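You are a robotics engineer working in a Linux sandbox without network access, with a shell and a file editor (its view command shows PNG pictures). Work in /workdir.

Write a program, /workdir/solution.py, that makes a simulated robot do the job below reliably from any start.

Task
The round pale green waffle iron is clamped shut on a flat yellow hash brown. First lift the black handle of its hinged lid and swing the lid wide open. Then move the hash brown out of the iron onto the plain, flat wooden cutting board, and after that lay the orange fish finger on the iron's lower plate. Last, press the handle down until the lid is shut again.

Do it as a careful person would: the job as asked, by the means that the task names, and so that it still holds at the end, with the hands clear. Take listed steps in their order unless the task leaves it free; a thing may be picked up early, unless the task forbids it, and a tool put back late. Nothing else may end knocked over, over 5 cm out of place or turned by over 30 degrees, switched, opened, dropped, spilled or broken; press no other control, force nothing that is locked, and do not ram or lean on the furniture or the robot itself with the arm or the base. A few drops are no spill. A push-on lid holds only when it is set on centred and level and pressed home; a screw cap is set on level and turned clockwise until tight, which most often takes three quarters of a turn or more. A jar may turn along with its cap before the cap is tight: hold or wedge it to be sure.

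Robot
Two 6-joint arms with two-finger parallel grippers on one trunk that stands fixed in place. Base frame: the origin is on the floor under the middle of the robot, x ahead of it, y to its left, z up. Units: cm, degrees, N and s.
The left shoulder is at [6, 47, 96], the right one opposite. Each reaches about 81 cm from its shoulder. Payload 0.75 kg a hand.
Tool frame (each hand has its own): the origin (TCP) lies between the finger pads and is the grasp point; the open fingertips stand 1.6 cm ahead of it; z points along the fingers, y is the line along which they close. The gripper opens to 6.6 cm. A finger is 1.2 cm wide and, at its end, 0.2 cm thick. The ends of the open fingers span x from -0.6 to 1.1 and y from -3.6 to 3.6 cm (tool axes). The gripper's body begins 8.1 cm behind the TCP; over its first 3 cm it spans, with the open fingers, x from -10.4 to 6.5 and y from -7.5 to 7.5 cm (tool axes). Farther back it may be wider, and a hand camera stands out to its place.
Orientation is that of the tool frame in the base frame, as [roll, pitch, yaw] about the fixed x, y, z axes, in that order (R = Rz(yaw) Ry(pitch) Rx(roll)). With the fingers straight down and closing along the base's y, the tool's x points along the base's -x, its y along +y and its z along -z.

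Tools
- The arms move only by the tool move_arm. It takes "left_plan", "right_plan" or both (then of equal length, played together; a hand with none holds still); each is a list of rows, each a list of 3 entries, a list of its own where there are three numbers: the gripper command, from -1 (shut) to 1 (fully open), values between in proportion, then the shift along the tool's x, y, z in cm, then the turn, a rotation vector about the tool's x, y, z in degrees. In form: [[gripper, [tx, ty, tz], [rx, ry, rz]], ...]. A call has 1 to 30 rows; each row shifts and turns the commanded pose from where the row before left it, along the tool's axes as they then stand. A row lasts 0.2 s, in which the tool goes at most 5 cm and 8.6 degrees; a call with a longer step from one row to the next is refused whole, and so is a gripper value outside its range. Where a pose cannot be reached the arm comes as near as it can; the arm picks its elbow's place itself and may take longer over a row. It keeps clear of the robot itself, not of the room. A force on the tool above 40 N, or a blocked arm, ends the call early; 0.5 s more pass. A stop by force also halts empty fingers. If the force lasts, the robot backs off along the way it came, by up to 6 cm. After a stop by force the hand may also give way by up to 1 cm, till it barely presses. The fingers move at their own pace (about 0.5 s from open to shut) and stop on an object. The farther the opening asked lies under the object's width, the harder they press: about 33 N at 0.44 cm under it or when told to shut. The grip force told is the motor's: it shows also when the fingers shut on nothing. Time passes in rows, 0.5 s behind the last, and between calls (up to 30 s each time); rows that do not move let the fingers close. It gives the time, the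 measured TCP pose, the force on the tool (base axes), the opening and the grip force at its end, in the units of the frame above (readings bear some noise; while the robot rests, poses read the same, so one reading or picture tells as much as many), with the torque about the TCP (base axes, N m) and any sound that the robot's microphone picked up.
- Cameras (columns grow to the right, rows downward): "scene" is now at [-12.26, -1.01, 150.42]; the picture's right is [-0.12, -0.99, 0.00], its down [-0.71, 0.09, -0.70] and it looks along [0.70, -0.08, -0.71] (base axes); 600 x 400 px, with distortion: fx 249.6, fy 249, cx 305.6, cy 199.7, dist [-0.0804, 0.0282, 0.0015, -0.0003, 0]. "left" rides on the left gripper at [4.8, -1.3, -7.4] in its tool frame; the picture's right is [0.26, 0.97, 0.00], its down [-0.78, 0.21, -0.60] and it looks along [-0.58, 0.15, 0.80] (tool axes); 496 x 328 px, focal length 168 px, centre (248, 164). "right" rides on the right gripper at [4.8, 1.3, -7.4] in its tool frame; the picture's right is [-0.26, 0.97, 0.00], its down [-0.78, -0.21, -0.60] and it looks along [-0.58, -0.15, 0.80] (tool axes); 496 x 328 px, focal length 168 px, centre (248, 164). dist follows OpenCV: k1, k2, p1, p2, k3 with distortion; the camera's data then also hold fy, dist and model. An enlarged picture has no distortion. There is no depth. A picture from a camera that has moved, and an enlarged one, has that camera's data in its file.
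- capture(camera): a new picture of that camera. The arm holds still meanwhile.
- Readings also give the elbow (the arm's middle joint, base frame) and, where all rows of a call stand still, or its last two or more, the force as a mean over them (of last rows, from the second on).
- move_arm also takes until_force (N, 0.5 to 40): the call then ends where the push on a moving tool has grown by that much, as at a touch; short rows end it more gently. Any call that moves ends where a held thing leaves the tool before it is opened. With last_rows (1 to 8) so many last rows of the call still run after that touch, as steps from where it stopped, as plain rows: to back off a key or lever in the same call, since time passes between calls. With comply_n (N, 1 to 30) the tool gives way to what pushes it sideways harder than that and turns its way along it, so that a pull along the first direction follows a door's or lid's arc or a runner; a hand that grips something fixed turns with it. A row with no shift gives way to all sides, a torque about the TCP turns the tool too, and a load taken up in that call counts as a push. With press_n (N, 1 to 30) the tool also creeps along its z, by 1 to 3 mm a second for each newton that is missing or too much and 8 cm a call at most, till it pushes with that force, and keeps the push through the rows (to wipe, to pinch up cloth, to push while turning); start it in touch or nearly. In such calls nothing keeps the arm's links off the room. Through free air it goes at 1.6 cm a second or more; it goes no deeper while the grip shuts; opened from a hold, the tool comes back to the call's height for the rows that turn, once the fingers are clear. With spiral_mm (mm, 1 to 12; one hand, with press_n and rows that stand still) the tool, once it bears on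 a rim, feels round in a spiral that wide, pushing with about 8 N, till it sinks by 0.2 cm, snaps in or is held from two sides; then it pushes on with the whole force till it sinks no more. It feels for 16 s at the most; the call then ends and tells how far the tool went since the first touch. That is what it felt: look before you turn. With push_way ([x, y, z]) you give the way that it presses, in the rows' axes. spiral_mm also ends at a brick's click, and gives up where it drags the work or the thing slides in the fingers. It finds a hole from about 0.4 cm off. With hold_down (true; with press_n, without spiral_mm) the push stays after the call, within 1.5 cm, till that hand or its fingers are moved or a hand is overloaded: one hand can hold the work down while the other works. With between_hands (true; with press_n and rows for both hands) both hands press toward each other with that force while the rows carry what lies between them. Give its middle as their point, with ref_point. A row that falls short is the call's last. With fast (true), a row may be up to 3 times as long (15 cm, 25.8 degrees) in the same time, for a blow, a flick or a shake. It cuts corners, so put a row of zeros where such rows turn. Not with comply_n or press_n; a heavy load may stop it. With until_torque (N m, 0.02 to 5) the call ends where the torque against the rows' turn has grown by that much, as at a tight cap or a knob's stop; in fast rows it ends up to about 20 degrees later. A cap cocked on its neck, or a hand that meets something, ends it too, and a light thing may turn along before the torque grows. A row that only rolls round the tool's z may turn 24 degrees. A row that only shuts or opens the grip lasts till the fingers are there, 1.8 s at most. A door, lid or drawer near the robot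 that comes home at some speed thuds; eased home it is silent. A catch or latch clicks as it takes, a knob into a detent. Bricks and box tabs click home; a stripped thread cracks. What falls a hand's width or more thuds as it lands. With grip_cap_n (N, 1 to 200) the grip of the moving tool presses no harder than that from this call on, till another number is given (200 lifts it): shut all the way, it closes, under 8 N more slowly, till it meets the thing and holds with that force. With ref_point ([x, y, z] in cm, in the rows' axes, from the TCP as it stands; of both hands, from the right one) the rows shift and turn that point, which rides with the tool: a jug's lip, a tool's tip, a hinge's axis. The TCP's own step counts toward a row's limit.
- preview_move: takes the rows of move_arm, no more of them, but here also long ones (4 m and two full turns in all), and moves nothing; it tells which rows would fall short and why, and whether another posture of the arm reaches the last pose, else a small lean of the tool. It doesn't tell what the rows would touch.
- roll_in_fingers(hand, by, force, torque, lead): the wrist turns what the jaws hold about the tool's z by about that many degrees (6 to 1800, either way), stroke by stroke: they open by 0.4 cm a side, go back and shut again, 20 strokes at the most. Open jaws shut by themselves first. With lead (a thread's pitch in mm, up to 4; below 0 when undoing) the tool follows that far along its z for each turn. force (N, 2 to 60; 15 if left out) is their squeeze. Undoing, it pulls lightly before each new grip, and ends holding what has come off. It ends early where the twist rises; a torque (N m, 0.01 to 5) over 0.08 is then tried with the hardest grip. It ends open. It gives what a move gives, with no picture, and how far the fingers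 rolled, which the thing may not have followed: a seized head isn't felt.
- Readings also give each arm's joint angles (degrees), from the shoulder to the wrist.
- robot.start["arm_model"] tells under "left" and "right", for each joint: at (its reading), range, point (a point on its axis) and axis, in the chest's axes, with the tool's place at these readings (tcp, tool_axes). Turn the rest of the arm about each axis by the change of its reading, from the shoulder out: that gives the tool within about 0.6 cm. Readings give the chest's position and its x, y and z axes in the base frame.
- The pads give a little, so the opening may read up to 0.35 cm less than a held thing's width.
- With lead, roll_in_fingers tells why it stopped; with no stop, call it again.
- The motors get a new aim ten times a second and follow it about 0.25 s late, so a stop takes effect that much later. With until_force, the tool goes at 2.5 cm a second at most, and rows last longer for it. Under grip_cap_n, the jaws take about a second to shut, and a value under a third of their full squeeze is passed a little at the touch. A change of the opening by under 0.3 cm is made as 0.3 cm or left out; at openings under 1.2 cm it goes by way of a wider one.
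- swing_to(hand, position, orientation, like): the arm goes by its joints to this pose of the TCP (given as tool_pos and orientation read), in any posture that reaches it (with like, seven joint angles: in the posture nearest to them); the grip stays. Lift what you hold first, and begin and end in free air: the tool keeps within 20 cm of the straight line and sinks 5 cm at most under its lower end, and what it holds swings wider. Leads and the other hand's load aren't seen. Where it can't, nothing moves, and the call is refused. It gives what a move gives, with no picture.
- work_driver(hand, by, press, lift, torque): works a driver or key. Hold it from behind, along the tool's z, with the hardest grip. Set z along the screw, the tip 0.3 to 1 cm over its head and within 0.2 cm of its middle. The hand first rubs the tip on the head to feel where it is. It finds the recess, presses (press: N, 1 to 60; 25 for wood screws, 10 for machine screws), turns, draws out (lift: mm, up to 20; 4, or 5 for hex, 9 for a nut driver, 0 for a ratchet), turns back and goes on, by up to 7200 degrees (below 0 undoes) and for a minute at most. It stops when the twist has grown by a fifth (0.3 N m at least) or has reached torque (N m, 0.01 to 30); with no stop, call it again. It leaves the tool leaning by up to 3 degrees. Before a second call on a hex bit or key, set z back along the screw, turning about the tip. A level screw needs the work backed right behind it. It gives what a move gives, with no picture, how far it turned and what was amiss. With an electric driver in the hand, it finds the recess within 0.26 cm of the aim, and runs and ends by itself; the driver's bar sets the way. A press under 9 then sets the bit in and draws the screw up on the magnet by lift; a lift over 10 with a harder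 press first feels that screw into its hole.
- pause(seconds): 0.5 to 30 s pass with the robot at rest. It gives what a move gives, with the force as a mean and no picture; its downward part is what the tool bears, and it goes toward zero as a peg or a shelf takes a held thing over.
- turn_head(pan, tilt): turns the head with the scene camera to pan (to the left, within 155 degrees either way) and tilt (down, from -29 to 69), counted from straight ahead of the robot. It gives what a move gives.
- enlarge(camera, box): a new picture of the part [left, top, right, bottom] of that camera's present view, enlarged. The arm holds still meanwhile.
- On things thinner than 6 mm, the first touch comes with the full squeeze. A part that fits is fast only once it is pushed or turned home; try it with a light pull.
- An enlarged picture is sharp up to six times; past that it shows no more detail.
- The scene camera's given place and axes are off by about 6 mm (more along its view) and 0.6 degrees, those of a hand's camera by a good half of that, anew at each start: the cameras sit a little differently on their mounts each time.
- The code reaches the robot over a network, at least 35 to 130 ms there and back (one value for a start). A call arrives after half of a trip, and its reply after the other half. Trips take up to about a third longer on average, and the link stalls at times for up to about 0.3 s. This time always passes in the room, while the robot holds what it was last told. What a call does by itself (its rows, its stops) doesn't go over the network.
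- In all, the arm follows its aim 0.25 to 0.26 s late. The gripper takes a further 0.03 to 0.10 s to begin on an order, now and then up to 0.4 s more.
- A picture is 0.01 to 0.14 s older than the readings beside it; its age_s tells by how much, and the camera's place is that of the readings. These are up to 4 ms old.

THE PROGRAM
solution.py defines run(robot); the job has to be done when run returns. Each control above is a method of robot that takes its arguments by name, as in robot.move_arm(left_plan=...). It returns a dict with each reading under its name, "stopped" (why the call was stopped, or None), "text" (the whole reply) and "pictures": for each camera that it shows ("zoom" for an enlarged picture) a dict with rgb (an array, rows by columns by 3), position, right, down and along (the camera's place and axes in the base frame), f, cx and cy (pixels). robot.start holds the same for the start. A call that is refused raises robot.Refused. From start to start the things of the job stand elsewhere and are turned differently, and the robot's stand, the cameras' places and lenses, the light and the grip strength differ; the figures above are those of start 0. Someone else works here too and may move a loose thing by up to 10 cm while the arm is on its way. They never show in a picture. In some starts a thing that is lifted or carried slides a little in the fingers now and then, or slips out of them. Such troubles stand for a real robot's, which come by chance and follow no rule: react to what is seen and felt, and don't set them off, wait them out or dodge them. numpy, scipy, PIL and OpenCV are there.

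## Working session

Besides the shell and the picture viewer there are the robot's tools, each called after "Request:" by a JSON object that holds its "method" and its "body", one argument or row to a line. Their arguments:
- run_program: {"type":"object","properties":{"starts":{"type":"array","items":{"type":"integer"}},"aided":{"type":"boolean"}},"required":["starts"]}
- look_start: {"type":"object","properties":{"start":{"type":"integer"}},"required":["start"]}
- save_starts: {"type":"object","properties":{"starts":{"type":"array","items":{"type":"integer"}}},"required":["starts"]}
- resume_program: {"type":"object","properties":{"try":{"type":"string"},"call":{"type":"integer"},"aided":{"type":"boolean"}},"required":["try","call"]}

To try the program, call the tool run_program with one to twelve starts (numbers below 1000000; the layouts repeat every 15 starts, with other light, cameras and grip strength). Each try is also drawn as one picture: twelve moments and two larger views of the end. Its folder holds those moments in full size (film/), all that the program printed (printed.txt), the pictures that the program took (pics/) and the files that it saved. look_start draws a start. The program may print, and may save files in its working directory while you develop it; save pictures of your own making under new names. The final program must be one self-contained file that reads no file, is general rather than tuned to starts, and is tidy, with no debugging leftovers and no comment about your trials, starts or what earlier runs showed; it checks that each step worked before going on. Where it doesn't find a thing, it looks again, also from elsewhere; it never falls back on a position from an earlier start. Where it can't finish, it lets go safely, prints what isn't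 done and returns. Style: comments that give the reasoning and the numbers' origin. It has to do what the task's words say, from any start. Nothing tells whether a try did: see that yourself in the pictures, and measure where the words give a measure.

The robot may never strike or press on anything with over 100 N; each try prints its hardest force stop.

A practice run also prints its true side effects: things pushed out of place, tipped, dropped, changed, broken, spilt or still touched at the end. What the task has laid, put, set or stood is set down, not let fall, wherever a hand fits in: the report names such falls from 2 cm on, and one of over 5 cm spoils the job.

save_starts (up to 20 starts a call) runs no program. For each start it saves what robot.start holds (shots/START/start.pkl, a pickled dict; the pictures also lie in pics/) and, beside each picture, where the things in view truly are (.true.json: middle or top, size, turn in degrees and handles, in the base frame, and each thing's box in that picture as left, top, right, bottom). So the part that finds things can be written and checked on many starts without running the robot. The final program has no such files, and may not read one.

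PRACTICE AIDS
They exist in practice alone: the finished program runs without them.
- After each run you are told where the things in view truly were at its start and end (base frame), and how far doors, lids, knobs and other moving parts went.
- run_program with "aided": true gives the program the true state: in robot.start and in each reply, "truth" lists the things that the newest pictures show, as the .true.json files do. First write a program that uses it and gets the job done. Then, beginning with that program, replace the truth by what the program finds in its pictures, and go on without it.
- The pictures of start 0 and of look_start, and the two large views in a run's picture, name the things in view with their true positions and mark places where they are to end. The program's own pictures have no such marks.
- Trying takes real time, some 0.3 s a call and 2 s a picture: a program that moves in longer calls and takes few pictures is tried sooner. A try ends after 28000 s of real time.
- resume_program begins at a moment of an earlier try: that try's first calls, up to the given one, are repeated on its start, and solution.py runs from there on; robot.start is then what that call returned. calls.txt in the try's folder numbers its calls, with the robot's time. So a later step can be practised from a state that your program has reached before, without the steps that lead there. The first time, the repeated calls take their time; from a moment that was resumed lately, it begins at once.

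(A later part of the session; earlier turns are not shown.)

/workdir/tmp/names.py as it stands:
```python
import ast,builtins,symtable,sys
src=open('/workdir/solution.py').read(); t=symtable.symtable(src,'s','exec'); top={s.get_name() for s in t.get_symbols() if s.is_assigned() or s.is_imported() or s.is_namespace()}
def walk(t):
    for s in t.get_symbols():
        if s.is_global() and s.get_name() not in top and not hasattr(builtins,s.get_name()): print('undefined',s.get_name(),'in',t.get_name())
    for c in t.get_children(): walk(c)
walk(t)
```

View /workdir/tmp/m.jpg

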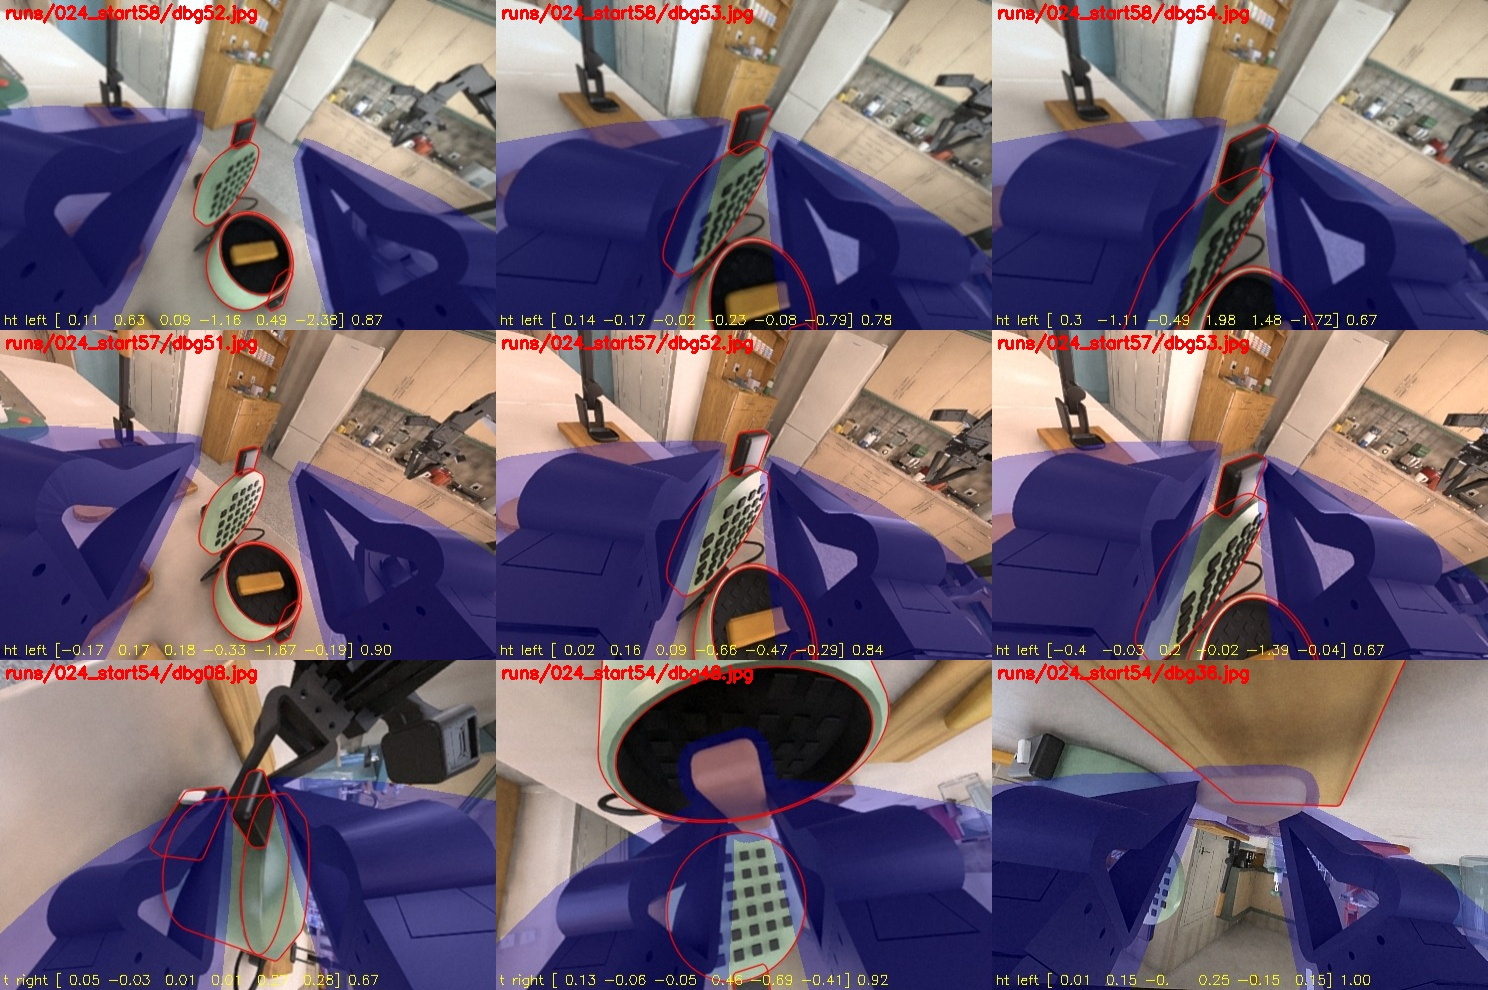

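```bash
cd /workdir && wc -l src/* && cat build.sh && cat src/10_geom* src/20_sizes*
```

```text
   98 src/10_geom.py
   63 src/20_sizes.py
  179 src/30_vision.py
  215 src/40_room.py
  171 src/50_arm.py
  329 src/60_job.py
   86 src/dbg.py
 1141 total
#!/bin/sh
# build.sh [python line for the debug part]
cd /workdir; (cat src/10_geom.py src/20_sizes.py src/30_vision.py src/40_room.py src/50_arm.py src/60_job.py; echo; echo "$1"; cat src/dbg.py) > solution.py
python3 tmp/names.py
from contextlib import suppress
from copy import copy
from itertools import product

import cv2
import numpy as np

UP = np.array([0.0, 0.0, 1.0])
FINGERS_DOWN = np.diag([-1.0, 1.0, -1.0])


# ---------------------------------------------------------------- geometry

def turn(vector):
    """Rotation matrix of a rotation vector in degrees."""
    return cv2.Rodrigues(np.radians(np.asarray(vector, float)))[0]


def turn_vector(matrix):
    return np.degrees(cv2.Rodrigues(matrix)[0][:, 0])


def attitude(heading, lean):
    """Tool axes with the fingers leant from straight down toward a heading; they close level."""
    return turn([0, 0, heading]) @ turn([0, -lean, 0]) @ FINGERS_DOWN


def heading_of(vector):
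    return np.degrees(np.arctan2(vector[1], vector[0]))


def wrap(angle, period=360.0):
    return (angle + period / 2) % period - period / 2


class Pose:
    """A place p and axes R (as columns)."""

    def __init__(self, p, R):
        self.p, self.R = np.array(p, float), R

    def __matmul__(self, other):
        return Pose(self.at(other.p), self.R @ other.R)

    def at(self, points):
        return np.asarray(points, float) @ self.R.T + self.p

    def inverse(self):
        return Pose(-self.R.T @ self.p, self.R.T)

    def shifted(self, shift):
        return Pose(self.p + shift, self.R)

    def raised(self, height):
        return self.shifted(height * UP)

    def backed(self, distance):
        return self.shifted(-distance * self.R[:, 2])

    def between(self, other, share):
        return Pose(self.p + share * (other.p - self.p), self.R @ turn(share * turn_vector(self.R.T @ other.R)))

    def toward(self, other, cm, degrees):
        """Evenly spaced poses up to the other one, no further apart than given."""
        spin = np.linalg.norm(turn_vector(self.R.T @ other.R))
        n = int(max(np.linalg.norm(other.p - self.p) / cm, spin / degrees)) + 1
        return [self.between(other, k / n) for k in range(1, n + 1)]

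    @property
    def yaw(self):
        return heading_of(self.R[:, 0])


def level(place, yaw):
    return Pose(place, turn([0, 0, yaw]))


def slab(corners, bottom, top, corner, edge):
    """Points whose convex hull is a flat body; its corners, given by their middles, and its
    edges are rounded with these radii."""
    profile = [(corner - edge + edge * np.cos(e), z) for e in np.radians([0, 45, 90])
               for z in (bottom + edge - edge * np.sin(e), top - edge + edge * np.sin(e))]
    return np.vstack([lathe(profile, 15) + [x, y, 0] for x, y in corners])


def brick(low, high, radius):
    corners = [(x, y) for x in (low[0] + radius, high[0] - radius)
               for y in (low[1] + radius, high[1] - radius)]
    return slab(corners, low[2], high[2], radius, radius)


def lathe(profile, step=5):
    """Points on level circles, one for each (radius, height)."""
    a = np.radians(np.arange(0, 360, step))
    return np.vstack([np.column_stack([r * np.cos(a), r * np.sin(a), np.full(len(a), z)])
                      for r, z in profile])


# ---------------------------------------------------------------- sizes (cm)

FULL_OPENING = 6.6
# Cuts through a finger, measured in the hand cameras' pictures: the tool's z, the span in x, and
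# the span in y from the pad's plane outward. The last two are the finger's holder.
FINGER = np.array([[1.6, -0.3, 0.7, 0.0, 0.15], [-1.5, -1.31, 1.38, 0.26, 1.34],
                   [-3.4, -2.0, 1.9, 0.4, 2.3], [-5.0, -2.0, 1.9, 0.4, 3.4], [-8.1, -2.0, 1.9, 0.4, 3.6]])
PAD = np.array([0.2, 0.0, 0.9])         # the middle of the pads' last 1.4 cm, which take flat food
TIP = np.array([0.7, 0.0, 1.6])         # the lowest point of shut fingers that lean

# The things, measured in enlarged pictures. Each has its origin under its middle, on what bears
# it; the iron's x runs from the handle to the hinge.
RADIUS, WELL_RADIUS, PLATE, RIM = 7.0, 6.5, 4.8, 7.15
HINGE = np.array([7.8, 0.0, 7.4])
BASE = lathe([(RADIUS, 0.35), (RADIUS, RIM)])
WELL = lathe([(WELL_RADIUS, RIM)])
PANEL = brick([-8.2, -2.92, 0.46], [-6.9, 2.92, 4.55], 0.27)
LID = lathe([(RADIUS, RIM + 0.1), (RADIUS, 8.5), (4.9, 9.96)])
HANDLE = brick([-10.1, -1.75, 7.65], [-6.9, 1.75, 8.75], 0.33)
BOARD = brick([-10.0, -6.5, 0.0], [10.0, 6.5, 1.2], 0.48)
FISH_FINGER = brick([-4.25, -1.3, 0.0], [4.25, 1.3, 1.6], 0.5)
TRIANGLE, CORNER = np.array([[1.6, 0.0], [-1.6, 2.0], [-1.6, -2.0]]), 1.1
HASH_BROWN = slab(TRIANGLE, 0.0, 1.6, CORNER, 0.5)


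def finger(opening, side, cuts=FINGER, margin=0.0):
    """The corners of one finger's cuts in the tool frame, grown by a margin."""
    return np.array([[x, side * (opening / 2 + y), z + margin] for z, x0, x1, y0, y1 in cuts
                     for x in (x0 - margin, x1 + margin) for y in (y0 - margin, y1 + margin)])


def hand_points(opening):
    """Points on the fingers' edges and in the rail, the mount, the camera and the wrist behind."""
    cuts = np.column_stack([np.interp(np.arange(-1.6, 8.1, 0.4), -FINGER[:, 0], each) for each in FINGER.T])
    blocks = (([-2.8, -7.5, -11.5], [2.8, 7.5, -8.1]), ([-10.4, -2.3, -13.0], [-2.0, 2.3, -8.1]),
              ([3.5, -2.6, -10.0], [6.2, 2.6, -6.8]), ([-4.5, -4.5, -24.0], [4.5, 4.5, -12.0]))
    return np.vstack([finger(opening, side, cuts) for side in (1, -1)]
                     + [list(product(*np.linspace(low, high, 6).T)) for low, high in blocks])


def across_triangle(k):
    """The hash brown is held between a corner and the side opposite: middle, side's heading, width."""
    corner, a, b = np.roll(TRIANGLE, k, axis=0)
    foot = a + (b - a) * ((corner - a) @ (b - a)) / ((b - a) @ (b - a))
    return (corner + foot) / 2, heading_of(b - a), np.linalg.norm(corner - foot) + 2 * CORNER


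def lid_at(angle):
    """The lid's frame in the iron's."""
    R = turn([0, angle, 0])
    return Pose(HINGE - R @ HINGE, R)


def iron_parts(angle, with_well):
    lid = lid_at(angle)
    parts = [("green", BASE), ("green", lid.at(LID)), ("black", lid.at(HANDLE)), ("black", PANEL)]
    return parts + [("black", WELL)] if with_well else parts


def placed(parts, pose):
    return [(colour, pose.at(points)) for colour, points in parts]
```

```bash
cd /workdir && cat src/30_vision*
```

```text
# ---------------------------------------------------------------- pictures

def colour_maps(rgb):
    """For each colour sought, a map that is high on it. The camera's colour cast is taken out
    first, by making the greyish pixels, which are mostly the counter, grey."""
    rgb = cv2.GaussianBlur(rgb.astype(np.float32), (0, 0), 0.7) + 1
    tint = rgb / rgb[..., 1:2]
    greyish = (np.abs(tint - 1).max(axis=2) < 0.2) & (rgb.min(axis=2) > 70) & (rgb.max(axis=2) < 250)
    r, g, b = cv2.split(rgb / np.median(tint[greyish], axis=0) if greyish.any() else rgb)
    # The 40 keeps the grain of dark pixels from passing as green. Wood is as orange as the hash
    # brown, but has less green in it.
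    return {"black": -(r + g + b) / 765,
            "green": np.clip(8 * (g - r) / (r + g + b + 40), -0.1, 0.45),
            "orange": (r - b) / 255,
            "yellow": (r - b + 2 * np.minimum(2 * g - r - b, r - b)) / 255}


class View:
    """A pinhole picture, its camera's pose, and maps that are high on each colour sought."""

    def __init__(self, picture):
        self.f, self.centre = picture["f"], np.array([picture["cx"], picture["cy"]])
        self.camera = Pose(picture["position"],
                           np.column_stack([picture[k] for k in ("right", "down", "along")]))
        self.rgb = picture["rgb"]
        self.lens = np.array([[self.f, 0, self.centre[0]], [0, self.f, self.centre[1]], [0, 0, 1]])
        self.distortion = np.array(picture.get("dist", np.zeros(5)), float)
        if self.distortion.any():
            self.rgb = cv2.undistort(self.rgb, self.lens, self.distortion)
        self.maps = colour_maps(self.rgb)
        self.hidden = np.zeros(self.rgb.shape[:2], np.uint8)

    def hiding(self, mask):
        view = copy(self)
        view.hidden = self.hidden | mask
        return view

    def project(self, points):
        local = self.camera.inverse().at(np.atleast_2d(points))
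        return self.centre + self.f * local[:, :2] / np.maximum(local[:, 2:], 0.5)

    def ray(self, pixel):
        """The way to a pixel, scaled to one cm of depth."""
        return self.camera.R @ np.r_[(pixel - self.centre) / self.f, 1]

    def depth(self, point):
        return (point - self.camera.p) @ self.camera.R[:, 2]

    def on_level(self, pixel, z):
        ray = self.ray(pixel)
        return self.camera.p + ray * (z - self.camera.p[2]) / min(ray[2], -1e-3)

    def hull(self, points):
        return cv2.convexHull(self.project(points).astype(np.float32))

    def silhouette(self, points, grow=0):
        mask, hull = np.zeros_like(self.hidden), np.rint(self.hull(points)).astype(np.int32)
        cv2.fillConvexPoly(mask, hull, 1)
        if grow:
            cv2.polylines(mask, [hull], True, 1, 2 * grow + 1)
        return mask

    def outline(self, points):
        """Stations three pixels apart on a convex body's outline: a function that gives them from
        the body's points, wherever these are, and their outward normals in the picture."""
        pixels = self.project(points)
        a = cv2.convexHull(pixels.astype(np.float32), returnPoints=False)[:, 0]
        b = np.roll(a, -1)
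        sides = pixels[b] - pixels[a]
        lengths = np.linalg.norm(sides, axis=1) + 1e-9
        run = np.r_[0, np.cumsum(lengths)]
        stations = np.linspace(0, run[-1], int(np.clip(run[-1] / 3, 1, 400)), endpoint=False)
        k = np.searchsorted(run, stations, "right") - 1
        share = ((stations - run[k]) / lengths[k])[:, None]
        return (lambda moved: moved[a[k]] * (1 - share) + moved[b[k]] * share,
                sides[k, ::-1] * [1, -1] / lengths[k, None])

    def edges(self, colour, pixels, normals, reach):
        """Along each normal, the pixel where the colour ends, and whether it clearly does."""
        offsets = np.arange(-reach - 3, reach + 4, dtype=np.float32)
        lines = (pixels[:, None] + normals[:, None] * offsets[:, None]).astype(np.float32)
        profile = cv2.remap(self.maps[colour], lines[..., 0], lines[..., 1], cv2.INTER_LINEAR,
                            borderMode=cv2.BORDER_REPLICATE)
        drop = cv2.filter2D(profile, -1, np.array([[1, 2, 0, -2, -1]], np.float32) / 3)
        nearness = np.exp(-0.5 * (offsets / reach) ** 2) * (np.abs(offsets) <= reach)
        k, rows = np.argmax(drop * nearness, axis=1).clip(1, len(offsets) - 2), np.arange(len(pixels))
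        before, peak, after = (drop[rows, k + d] for d in (-1, 0, 1))
        fine = np.clip(0.5 * (before - after) / np.minimum(before - 2 * peak + after, -1e-6), -1, 1)
        return pixels + normals * (offsets[k] + fine)[:, None], peak > 0.06

    def clear_at(self, pixels, covered):
        column, row = np.rint(pixels).astype(int).T
        rows, columns = covered.shape
        inside = (column > 2) & (column < columns - 3) & (row > 2) & (row < rows - 3)
        return inside & (covered[row.clip(0, rows - 1), column.clip(0, columns - 1)] == 0)

    def covers(self, parts):
        """For each part, where its outline cannot be seen: parts of one colour merge, and the
        black ones stand in front."""
        masks = [self.silhouette(points, 2) for _, points in parts]
        return [self.hidden + sum(mask for j, (mask, (other, _)) in enumerate(zip(masks, parts))
                                  if j != i and other in (colour, "black"))
                for i, (colour, _) in enumerate(parts)]

    def patches(self, colour):
        """Outlines of the patches of a colour. The light differs, so several thresholds are tried."""
        for threshold in np.arange(0.06, self.maps[colour].max(), 0.05):
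            mask = (self.maps[colour] > threshold).astype(np.uint8)
            for contour in cv2.findContours(mask, cv2.RETR_LIST, cv2.CHAIN_APPROX_SIMPLE)[0]:
                if cv2.contourArea(contour) > 40:
                    yield contour.astype(np.float32)


def fit(view, parts_at, doubt, start, reaches=(12, 8, 6, 4, 3, 3)):
    """Lays the outlines of convex parts on the picture's edges, seeking ever fewer pixels away.

    parts_at(x) gives the parts as (colour, points) for the unknowns x; doubt is how far each of
    these is expected from zero. Returns x and the share of the visible outline that is on an edge.
    """
    x, doubt, agreeing = np.array(start, float), np.array(doubt, float), 0.0
    for reach in reaches:
        parts, found, visible = parts_at(x), [], 0
        for (colour, points), covered in zip(parts, view.covers(parts)):
            stations, normals = view.outline(points)
            pixels = view.project(stations(points))
            edges, sharp = view.edges(colour, pixels, normals, reach)
            clear = view.clear_at(pixels, covered)
            visible += clear.sum()
            found.append((stations, edges, normals, clear & sharp))

        def misses(x):
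            return np.concatenate([((view.project(stations(points)) - edges) * normals).sum(axis=1)[use]
                                   for (stations, edges, normals, use), (_, points) in zip(found, parts_at(x))])

        if len(misses(x)) < 20:
            return x, 0.0
        slopes = np.array([misses(x + 1e-3 * e) - misses(x) for e in np.eye(len(x))]) / 1e-3
        for _ in range(4):              # Gauss-Newton steps; stray edges get little weight
            miss = misses(x)
            weighted = slopes / (1 + (4 * miss / reach) ** 2)
            x = x - np.linalg.solve(weighted @ slopes.T + np.diag(doubt ** -2),
                                    weighted @ miss + x / doubt ** 2)
        agreeing = (np.abs(misses(x)) < 1.3).sum() / visible
    return x, agreeing


def nudged(pose, x):
    """The pose shifted by x[:3] and turned in place by x[3:]."""
    return Pose(pose.p + x[:3], turn(x[3:]) @ pose.R)


def best_shift(view, parts, reach):
    """The shift in cm, across the view, that lays the parts' silhouettes best on their colours."""
    score = np.zeros((2 * reach + 1,) * 2, np.float32)
    for (colour, points), covered in zip(parts, view.covers(parts)):
        inside = view.silhouette(points)
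        outer = (view.silhouette(points, 4) - inside) * (covered == 0)
        inner = (inside - cv2.erode(inside, np.ones((9, 9)))) * (covered == 0)
        if inner.any() and outer.any():
            stencil = (inner / inner.sum() - outer / outer.sum()).astype(np.float32)
            padded = cv2.copyMakeBorder(view.maps[colour], *[reach] * 4, cv2.BORDER_REPLICATE)
            score += cv2.matchTemplate(padded, stencil, cv2.TM_CCORR)
    shift = np.array(cv2.minMaxLoc(score)[3]) - reach
    middle = np.vstack([points for _, points in parts]).mean(axis=0)
    return view.camera.R[:, :2] @ shift * view.depth(middle) / view.f


def likeness(patch, hull):
    """Common area over joint area of a patch and a convex outline."""
    own = cv2.convexHull(patch)
    common = cv2.intersectConvexConvex(own, hull)[0] * cv2.contourArea(patch) / cv2.contourArea(own)
    return common / (cv2.contourArea(patch) + cv2.contourArea(hull) - common)


def middle_of(patch):
    moments = cv2.moments(cv2.convexHull(patch))
    return np.array([moments["m10"], moments["m01"]]) / moments["m00"]
```

```bash
cd /workdir && cat src/40_room* src/50_arm*
```

```text
# ---------------------------------------------------------------- finding the things

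class Missed(Exception):
    """A try at a step went wrong; the text says how."""


class Unfinished(Exception):
    """A step cannot be done; the text says why."""


class Thing:
    """A flat thing that lies on the counter, the board or the iron's plate."""

    def __init__(self, name, colour, points, yaws, holds=()):
        self.name, self.colour, self.points, self.yaws, self.holds = name, colour, points, yaws, holds
        self.height = points[:, 2].max()
        self.pose, self.set_down, self.misses = None, False, 0

    def parts(self, pose=None):
        return placed([(self.colour, self.points)], pose or self.pose)

    def bottom(self, pose=None):
        return (pose or self.pose).at(self.points)[:, 2].min()

    def fitted(self, view, guess, height_doubt, tilt=(0, 0)):
        """How well the outline agrees, and the pose; level unless a tilt is given to start from.
        A tilted thing still rests on its lowest point. Steep fits are mostly mirror images."""
        def pose_at(x):
            pose = nudged(guess, x)
            return pose.raised(guess.p[2] + x[2] - self.bottom(pose))

        doubt = [3, 3, height_doubt] + [20 if any(tilt) else 0.01] * 2 + [20]
        x, agreeing = fit(view, lambda x: self.parts(pose_at(x)), doubt, np.r_[0, 0, 0, tilt, 0],
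                          (24, 16, 10, 6, 4, 3))
        return agreeing * (np.hypot(x[3], x[4]) < 45), pose_at(x)


class Room:
    """Where the things are, as the scene camera sees them."""

    def __init__(self, robot):
        self.robot = robot
        self.iron, self.lid = None, 0.0
        self.board = Thing("cutting board", "orange", BOARD, range(0, 180, 15))
        self.hash_brown = Thing("hash brown", "yellow", HASH_BROWN, range(0, 360, 30),
                                [across_triangle(k) for k in range(3)])
        self.fish_finger = Thing("fish finger", "orange", FISH_FINGER, range(0, 180, 15),
                                 [((x, 0.0), 0.0, 2.6) for x in (0.0, -1.2, 1.2)])

    def iron_parts(self):
        return placed(iron_parts(self.lid, self.lid > 60), self.iron)

    def overviews(self):
        """Scene pictures: first as the head stands, then with it turned."""
        yield View(self.robot.capture(camera="scene")["pictures"]["scene"])
        for pan in (25, -25, 0):
            self.robot.turn_head(pan=pan, tilt=42)
            yield View(self.robot.capture(camera="scene")["pictures"]["scene"])

    def closeup(self, overview, middle, radius):
        """An enlarged picture of this many cm round a place."""
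        local = overview.camera.inverse().at([middle])
        pixel = cv2.projectPoints(local, np.zeros(3), np.zeros(3), overview.lens, overview.distortion)[0][0, 0]
        half, size = np.array([1.5, 1.0]) * radius * overview.f / local[0, 2], overview.hidden.shape[::-1]
        half = np.minimum(half, np.array(size) / 2 - 1)
        pixel = np.clip(pixel, half, size - half - 1)
        box = np.r_[pixel - half, pixel + half].astype(int).tolist()
        return View(self.robot.enlarge(camera="scene", box=box)["pictures"]["zoom"])

    def find_iron(self):
        """Finds the iron's pose, and with it the counter's height, and the lid's angle."""
        for overview in self.overviews():
            for guess in ([self.iron] if self.iron else []) + self.iron_guesses(overview):
                view = self.closeup(overview, guess.p + 12 * UP, 17)
                fits = [self.fit_iron(view, level(guess.p, guess.yaw), self.lid)]
                if fits[0][0] < 0.9:
                    fits += [self.fit_iron(view, level(guess.p, guess.yaw + by), angle)
                             for by in (0, 25, -25, 50, -50) for angle in (0, 20, 45, 70, 95)]
                agreeing, pose, angle = best_of(fits)
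                DBG(view, placed(iron_parts(angle, angle > 60), pose), f"iron {pose.p} {pose.yaw:.1f} lid {angle:.1f} a{agreeing:.2f} n{len(fits)}")
                if agreeing > 0.65:
                    self.iron, self.lid = pose, angle
                    return
        raise Unfinished("the waffle iron is not to be seen")

    @staticmethod
    def iron_guesses(view):
        """Places for green patches that look like the iron's body; their size tells the distance."""
        body, guesses = np.vstack([BASE, LID]) - 5 * UP, []
        for patch in view.patches("green"):
            ray = view.ray(middle_of(patch))
            at_one_metre = view.hull(body + view.camera.p + 100 * ray)
            depth = 100 * np.sqrt(cv2.contourArea(at_one_metre) / cv2.contourArea(cv2.convexHull(patch)))
            place = view.camera.p + depth * ray
            if np.linalg.norm(place - view.camera.p) < 150:
                guesses.append((likeness(patch, view.hull(body + place)), level(place - 5 * UP, 0)))
        return best_few(guesses)

    @staticmethod
    def fit_iron(view, guess, angle):
        def parts_at(x):
            return placed(iron_parts(angle + x[4], angle > 60), level(guess.p + x[:3], guess.yaw + x[3]))

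        start = np.r_[best_shift(view, parts_at(np.zeros(5)), 50), 0, 0]
        x, agreeing = fit(view, parts_at, [5, 5, 5, 20, 10], start, (24, 18, 12, 8, 6, 4, 3, 3))
        angle += x[4]
        return agreeing * (-3 < angle < 104), level(guess.p + x[:3], guess.yaw + x[3]), angle

    def in_well(self, points):
        return np.linalg.norm((points - self.iron.p)[..., :2], axis=-1) < WELL_RADIUS

    def over_board(self, points):
        return (np.abs(self.board.pose.inverse().at(points)[..., :2]) < BOARD.max(axis=0)[:2]).all(axis=-1)

    def headroom(self, points):
        """The least height of these points over the plate, the board or the counter under them."""
        ground = np.select([self.in_well(points), self.over_board(points)], [PLATE, self.board.height], 0)
        return (points[:, 2] - self.iron.p[2] - ground).min()

    def way_clear(self, food):
        """The shift that takes food away from the iron's wall: to the middle of the well, or
        outward until there is a hand's half width of 7 cm."""
        outward = (food.pose.p - self.iron.p) * [1, 1, 0]
        if self.in_well(food.pose.p):
            return -outward
        return outward * max(0, (RADIUS + 7) / np.linalg.norm(outward) - 1)

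    def place_at(self, view, pixel, thing):
        """Where a thing seen at this pixel lies: on the plate, on the board or on the counter."""
        on_plate, on_board, on_counter = (
            view.on_level(pixel, self.iron.p[2] + height + thing.height / 2) - thing.height / 2 * UP
            for height in (PLATE, self.board.height, 0))
        if thing is self.board:
            return on_counter
        return on_plate if self.in_well(on_plate) else on_board if self.over_board(on_board) else on_counter

    def spot(self, thing, view, enlarged):
        """Looks for a thing in a picture and takes its pose from there; False if it is not seen."""
        guesses = []
        for patch in view.patches(thing.colour):
            place = self.place_at(view, middle_of(patch), thing)
            size = cv2.contourArea(patch) / cv2.contourArea(view.hull(thing.points + place))
            if 0.4 < size < 2 and np.linalg.norm(place[:2]) < 100:
                poses = [level(place, yaw) for yaw in thing.yaws]
                guesses += [(likeness(patch, view.hull(pose.at(thing.points))), pose) for pose in poses]
        for guess in best_few(guesses):
            close = self.closeup(view, guess.p, np.ptp(thing.points[:, 0]) / 2 + 5) if enlarged else view
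            if self.confirm(thing, close, [level(guess.p, yaw) for yaw in thing.yaws], 0.05, 0.6):
                return True
        return False

    def follow(self, thing, view):
        """Corrects a thing's pose by a hand's close view; False if it is no longer about there.
        In the well the plate tells its height; elsewhere its size in the picture has to."""
        pixel = view.project(thing.pose.p + best_shift(view, thing.parts(), 30))[0]
        place = view.on_level(pixel, thing.pose.p[2])
        guess = level(np.r_[place[:2], thing.bottom()], thing.pose.yaw)
        return self.confirm(thing, view, [guess], 0.02 if self.in_well(place) else 1.0, 0.2)

    def confirm(self, thing, view, guesses, height_doubt, in_view):
        """Fits a thing's outline from each level guess, and takes the best pose if it agrees well
        with at least the given share of the thing in view. Food that has fallen may lean on
        something; that is believed only where it fits clearly better."""
        view = view.hiding(self.behind_iron(view, guesses[0].p))
        agreeing, pose = best_of(thing.fitted(view, guess, height_doubt) for guess in guesses)
        if thing.holds and agreeing < 0.9:
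            better, tilted = best_of(thing.fitted(view, guess, height_doubt, tilt) for guess in guesses
                                     for tilt in ((20, 0), (-20, 0), (0, 20), (0, -20)))
            agreeing, pose = best_of([(agreeing, pose), (better - 0.1, tilted)])
        seen = view.clear_at(view.project(pose.at(thing.points)), view.hidden).mean()
        DBG(view, thing.parts(pose), f"{thing.name} {pose.p} {pose.yaw:.1f} t{np.degrees(np.arccos(pose.R[2,2].clip(-1,1))):.0f} s{seen:.2f} a{agreeing:.2f}")
        if agreeing < 0.7 or seen < in_view:
            return False
        thing.pose = pose
        return True

    def behind_iron(self, view, place):
        """The pixels in which the iron would hide a thing at this place."""
        if self.in_well(place):
            return 1 - cv2.erode(view.silhouette(self.iron.at(WELL)), np.ones((5, 5)))
        farther = np.linalg.norm((place - view.camera.p)[:2]) > np.linalg.norm((self.iron.p - view.camera.p)[:2])
        return sum(view.silhouette(points, 2) for _, points in self.iron_parts()) * farther

    def clearance(self, hand, points):
        """The least distance of a hand's points from the iron's wall, panel, lid and handle.
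        The thin wall is thickened on its far side, so that passing through it does not go unseen."""
        def gap(points, low, high):
            beyond = np.maximum(low - points, points - high)
            return (np.linalg.norm(beyond.clip(0), axis=1) + beyond.max(axis=1).clip(None, 0)).min()

        def round_about(points):
            return np.column_stack([np.hypot(points[:, 0], points[:, 1]), points[:, 2]])

        by_base = self.iron.inverse().at(hand.at(points))
        inner, outer = (WELL_RADIUS, RADIUS + 1.5) if self.in_well(hand.at(PAD)) else (-RADIUS, RADIUS)
        by_lid = lid_at(self.lid).inverse().at(by_base)
        return min(gap(round_about(by_base), [inner, -RIM], [outer, RIM]),
                   gap(round_about(by_lid), [-RADIUS, RIM - 0.2], [RADIUS, LID[:, 2].max()]),
                   gap(by_base, PANEL.min(axis=0), PANEL.max(axis=0)),
                   gap(by_lid, HANDLE.min(axis=0), HANDLE.max(axis=0)))


def best_of(scored):
    return max(scored, key=lambda each: each[0])


def best_few(guesses):
    """Of (likeness, pose) the three likeliest poses that are alike enough and lie apart."""
    kept = []
    for alike, pose in sorted(guesses, key=lambda each: -each[0]):
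        if alike > 0.5 and all(np.linalg.norm(pose.p - other.p) > 4 for other in kept):
            kept.append(pose)
    return kept[:3]


# ---------------------------------------------------------------- one arm

class Arm:
    """Moves one hand to poses in the room, allowing for joint friction and for misread poses."""

    def __init__(self, robot, side):
        self.robot, self.side, self.reply = robot, side, robot.start
        model, chest = robot.start["arm_model"][side], np.array(robot.start["chest position"])
        self.zero, self.limits = np.array(model["at"]), np.array(model["range"])
        self.points, self.axes = np.array(model["point"]) + chest, np.array(model["axis"])
        self.tool = Pose(model["tcp"] + chest, turn(turn_vector(np.array(model["tool_axes"]).T)))
        self.shoulder = self.points[1]
        self.command = self.home = self.read()
        self.grip, self.out = 1.0, False
        self.way = np.zeros(7)          # the way each joint last turned: +1 or -1
        self.bias = np.zeros(7)         # what the joints rest off their command beyond lag()
        self.error = Pose(np.zeros(3), np.eye(3))    # true pose against the reading
        self.mount = self.home.inverse() @ View(robot.start["pictures"][side]).camera

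    def reading(self, name):
        return self.reply[f"{self.side}_{name}"]

    def read(self):
        roll, pitch, yaw = self.reading("orientation")
        return Pose(self.reading("tool_pos"), turn([0, 0, yaw]) @ turn([0, pitch, 0]) @ turn([roll, 0, 0]))

    @property
    def pose(self):
        read = self.read()
        return Pose(read.p + self.error.p, self.error.R @ read.R)

    def as_read(self, pose):
        return Pose(pose.p - self.error.p, self.error.R.T @ pose.R)

    def correct(self, true):
        read = self.read()
        self.error = Pose(true.p - read.p, true.R @ read.R.T)

    def forward(self, joints):
        """The tool's pose at these joint angles, and its change per degree of each."""
        link, axes, points = Pose(np.zeros(3), np.eye(3)), [], []
        for point, axis, angle in zip(self.points, self.axes, joints - self.zero):
            axes.append(link.R @ axis)
            points.append(link.at(point))
            R = turn(axis * angle)
            link = link @ Pose(point - R @ point, R)
        tool = link @ self.tool
        return tool, np.hstack([np.radians(np.cross(axes, tool.p - points)), axes]).T

    def joints_for(self, pose, near=None):
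        """Joint angles for a pose as read, or None where this posture does not reach it."""
        joints = np.array(self.reading("joint angles") if near is None else near, float)
        for _ in range(40):
            tool, slopes = self.forward(joints)
            miss = np.r_[pose.p - tool.p, turn_vector(pose.R @ tool.R.T)]
            if np.abs(miss).max() < 0.005:
                return joints
            step = np.linalg.solve(slopes.T @ slopes + 1e-5 * np.eye(7), slopes.T @ miss)
            joints = np.clip(joints + step / max(1, np.abs(step).max() / 15), *self.limits.T)
        return None

    def lag(self, pose, way):
        """Degrees that the joints rest off their command; the shoulder's grows with the reach."""
        shoulder = 0.02 * np.linalg.norm((pose.p - self.shoulder)[:2])
        return (np.array([0, shoulder, 0, 0.1, 0, 0.3, 0])
                - way * np.array([0.17, 0.88 * shoulder, 0, 0.45, 0.2, 0.2, 0.17]))

    def send(self, commands, **options):
        """Plays command poses as rows."""
        rows = []
        for target in commands:
            for step in self.command.toward(target, 4.9, 8.4):      # a row's limits
                row = self.command.inverse() @ step
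                rows.append([self.grip, row.p.tolist(), turn_vector(row.R).tolist()])
                self.command = step
        for first in range(0, len(rows), 30):
            self.reply = self.robot.move_arm(**{f"{self.side}_plan": rows[first:first + 30]}, **options)
            if self.reply["stopped"] or "out of reach" in self.reply["text"]:
                self.command = self.read()
            if self.reply["stopped"]:
                raise Missed(f"the {self.side} arm stopped: {self.reply['stopped']}")

    def move(self, *poses, pace=2.5, free=True):
        """Goes through the poses, pace cm a row. Free moves touch nothing, so they teach the bias."""
        last = self.read()
        joints = farthest = self.joints_for(last)
        commands = []
        for target in map(self.as_read, poses):
            for last in last.toward(target, pace, 2.4 * pace):
                joints = self.joints_for(last, joints)
                if joints is None:
                    raise Missed(f"the {self.side} arm does not reach {np.round(target.p)}")
                # A joint turns back only for 0.15 degrees or more: the swing through its dead
                # band would add more error than a smaller step removes.
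                step = joints - farthest
                moves = (step * self.way > 0) | (np.abs(step) > 0.15)
                self.way = np.where(moves, np.sign(step), self.way)
                farthest = np.where(moves, joints, farthest)
                commands.append(self.forward(farthest - self.lag(last, self.way) - self.bias)[0])
        self.out = True
        self.send(commands)
        if free:
            self.bias += self.joints_for(self.read(), joints) - farthest

    def settle(self, pose, within=0.25):
        for _ in range(3):
            if np.linalg.norm(self.pose.p - pose.p) > within:
                self.move(pose, pace=1.0)

    def withdraw(self):
        """Eases off what the fingers touch, backs out along them and goes home."""
        for _ in range(3):
            if self.out:
                with suppress(Missed):
                    free = self.pose.raised(0.7)
                    self.move(free.backed(0.5), free.backed(7), pace=1.2, free=False)
                    self.move(self.drawn_in(free.backed(9).raised(4), 3), self.home, pace=3.5)
                    self.out = False

    def set_opening(self, cm, force=200):
        self.grip = float(np.clip(2 * cm / FULL_OPENING - 1, -1, 1))
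        self.send([self.command] * 3, grip_cap_n=force)
        return self.reading("grip_width")

    def ease(self, pose):
        """How well the arm reaches a pose: 1 is ample, 0 barely. Friction reads as a force stop
        with the elbow bent by under 35 degrees, and the pose's errors may take 7 more. A straight
        wrist cannot swing sideways."""
        joints = self.joints_for(self.as_read(pose), self.zero)
        return -1.0 if joints is None else min((joints[3] - 42) / 14, (abs(joints[5]) - 4) / 12)

    def drawn_in(self, pose, cm):
        """The pose shifted level toward the shoulder, which bends the elbow."""
        way = (self.shoulder - pose.p) * [1, 1, 0]
        return pose.shifted(cm * way / np.linalg.norm(way))

    def look(self):
        view = View(self.robot.capture(camera=self.side)["pictures"][self.side])
        view.camera = self.mount
        for side in (1, -1):
            view.hidden |= view.silhouette(finger(self.reading("grip_width"), side, FINGER, 0.3))
        view.camera = self.pose @ self.mount
        return view

    def calibrate_camera(self):
        """Finds the camera's true place on the hand from the open fingertips in its first picture."""
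        view = View(self.robot.start["pictures"][self.side])
        view.camera = self.mount
        tips = [("black", finger(FULL_OPENING, side, FINGER[:2])) for side in (1, -1)]
        for side in (1, -1):
            view.hidden |= view.silhouette(finger(FULL_OPENING, side, FINGER[1:3]), 3)
        x, agreeing = fit(view, lambda x: placed(tips, self.mount @ nudged(self.mount, x).inverse()),
                          [0.25] * 6, np.zeros(6), (18, 14, 10, 7, 5, 3, 3))
        DBG(view, placed(tips, self.mount @ nudged(self.mount, x).inverse()), f"cal {np.round(x, 2)} {agreeing:.2f}")
        if agreeing > 0.7:
            self.mount = nudged(self.mount, x)

    def sight(self, view, parts, enough=0.5):
        """Corrects the hand's pose by its view of parts whose places in the room are known.
        False if they are not there: a hand is misread by 4 cm and 13 degrees at the very most."""
        pose = self.pose
        x, agreeing = fit(view, lambda x: placed(parts, pose @ nudged(pose, x).inverse()),
                          [1, 1, 1, 3, 3, 3], np.r_[-best_shift(view, parts, 30), 0, 0, 0])
        DBG(view, placed(parts, pose @ nudged(pose, x).inverse()), f"sight {self.side} {np.round(x, 2)} {agreeing:.2f}")
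        if agreeing < enough or np.linalg.norm(x[:3]) > 4 or np.linalg.norm(x[3:]) > 13:
            return False
        self.correct(nudged(pose, x))
        view.camera = self.pose @ self.mount
        return True
```

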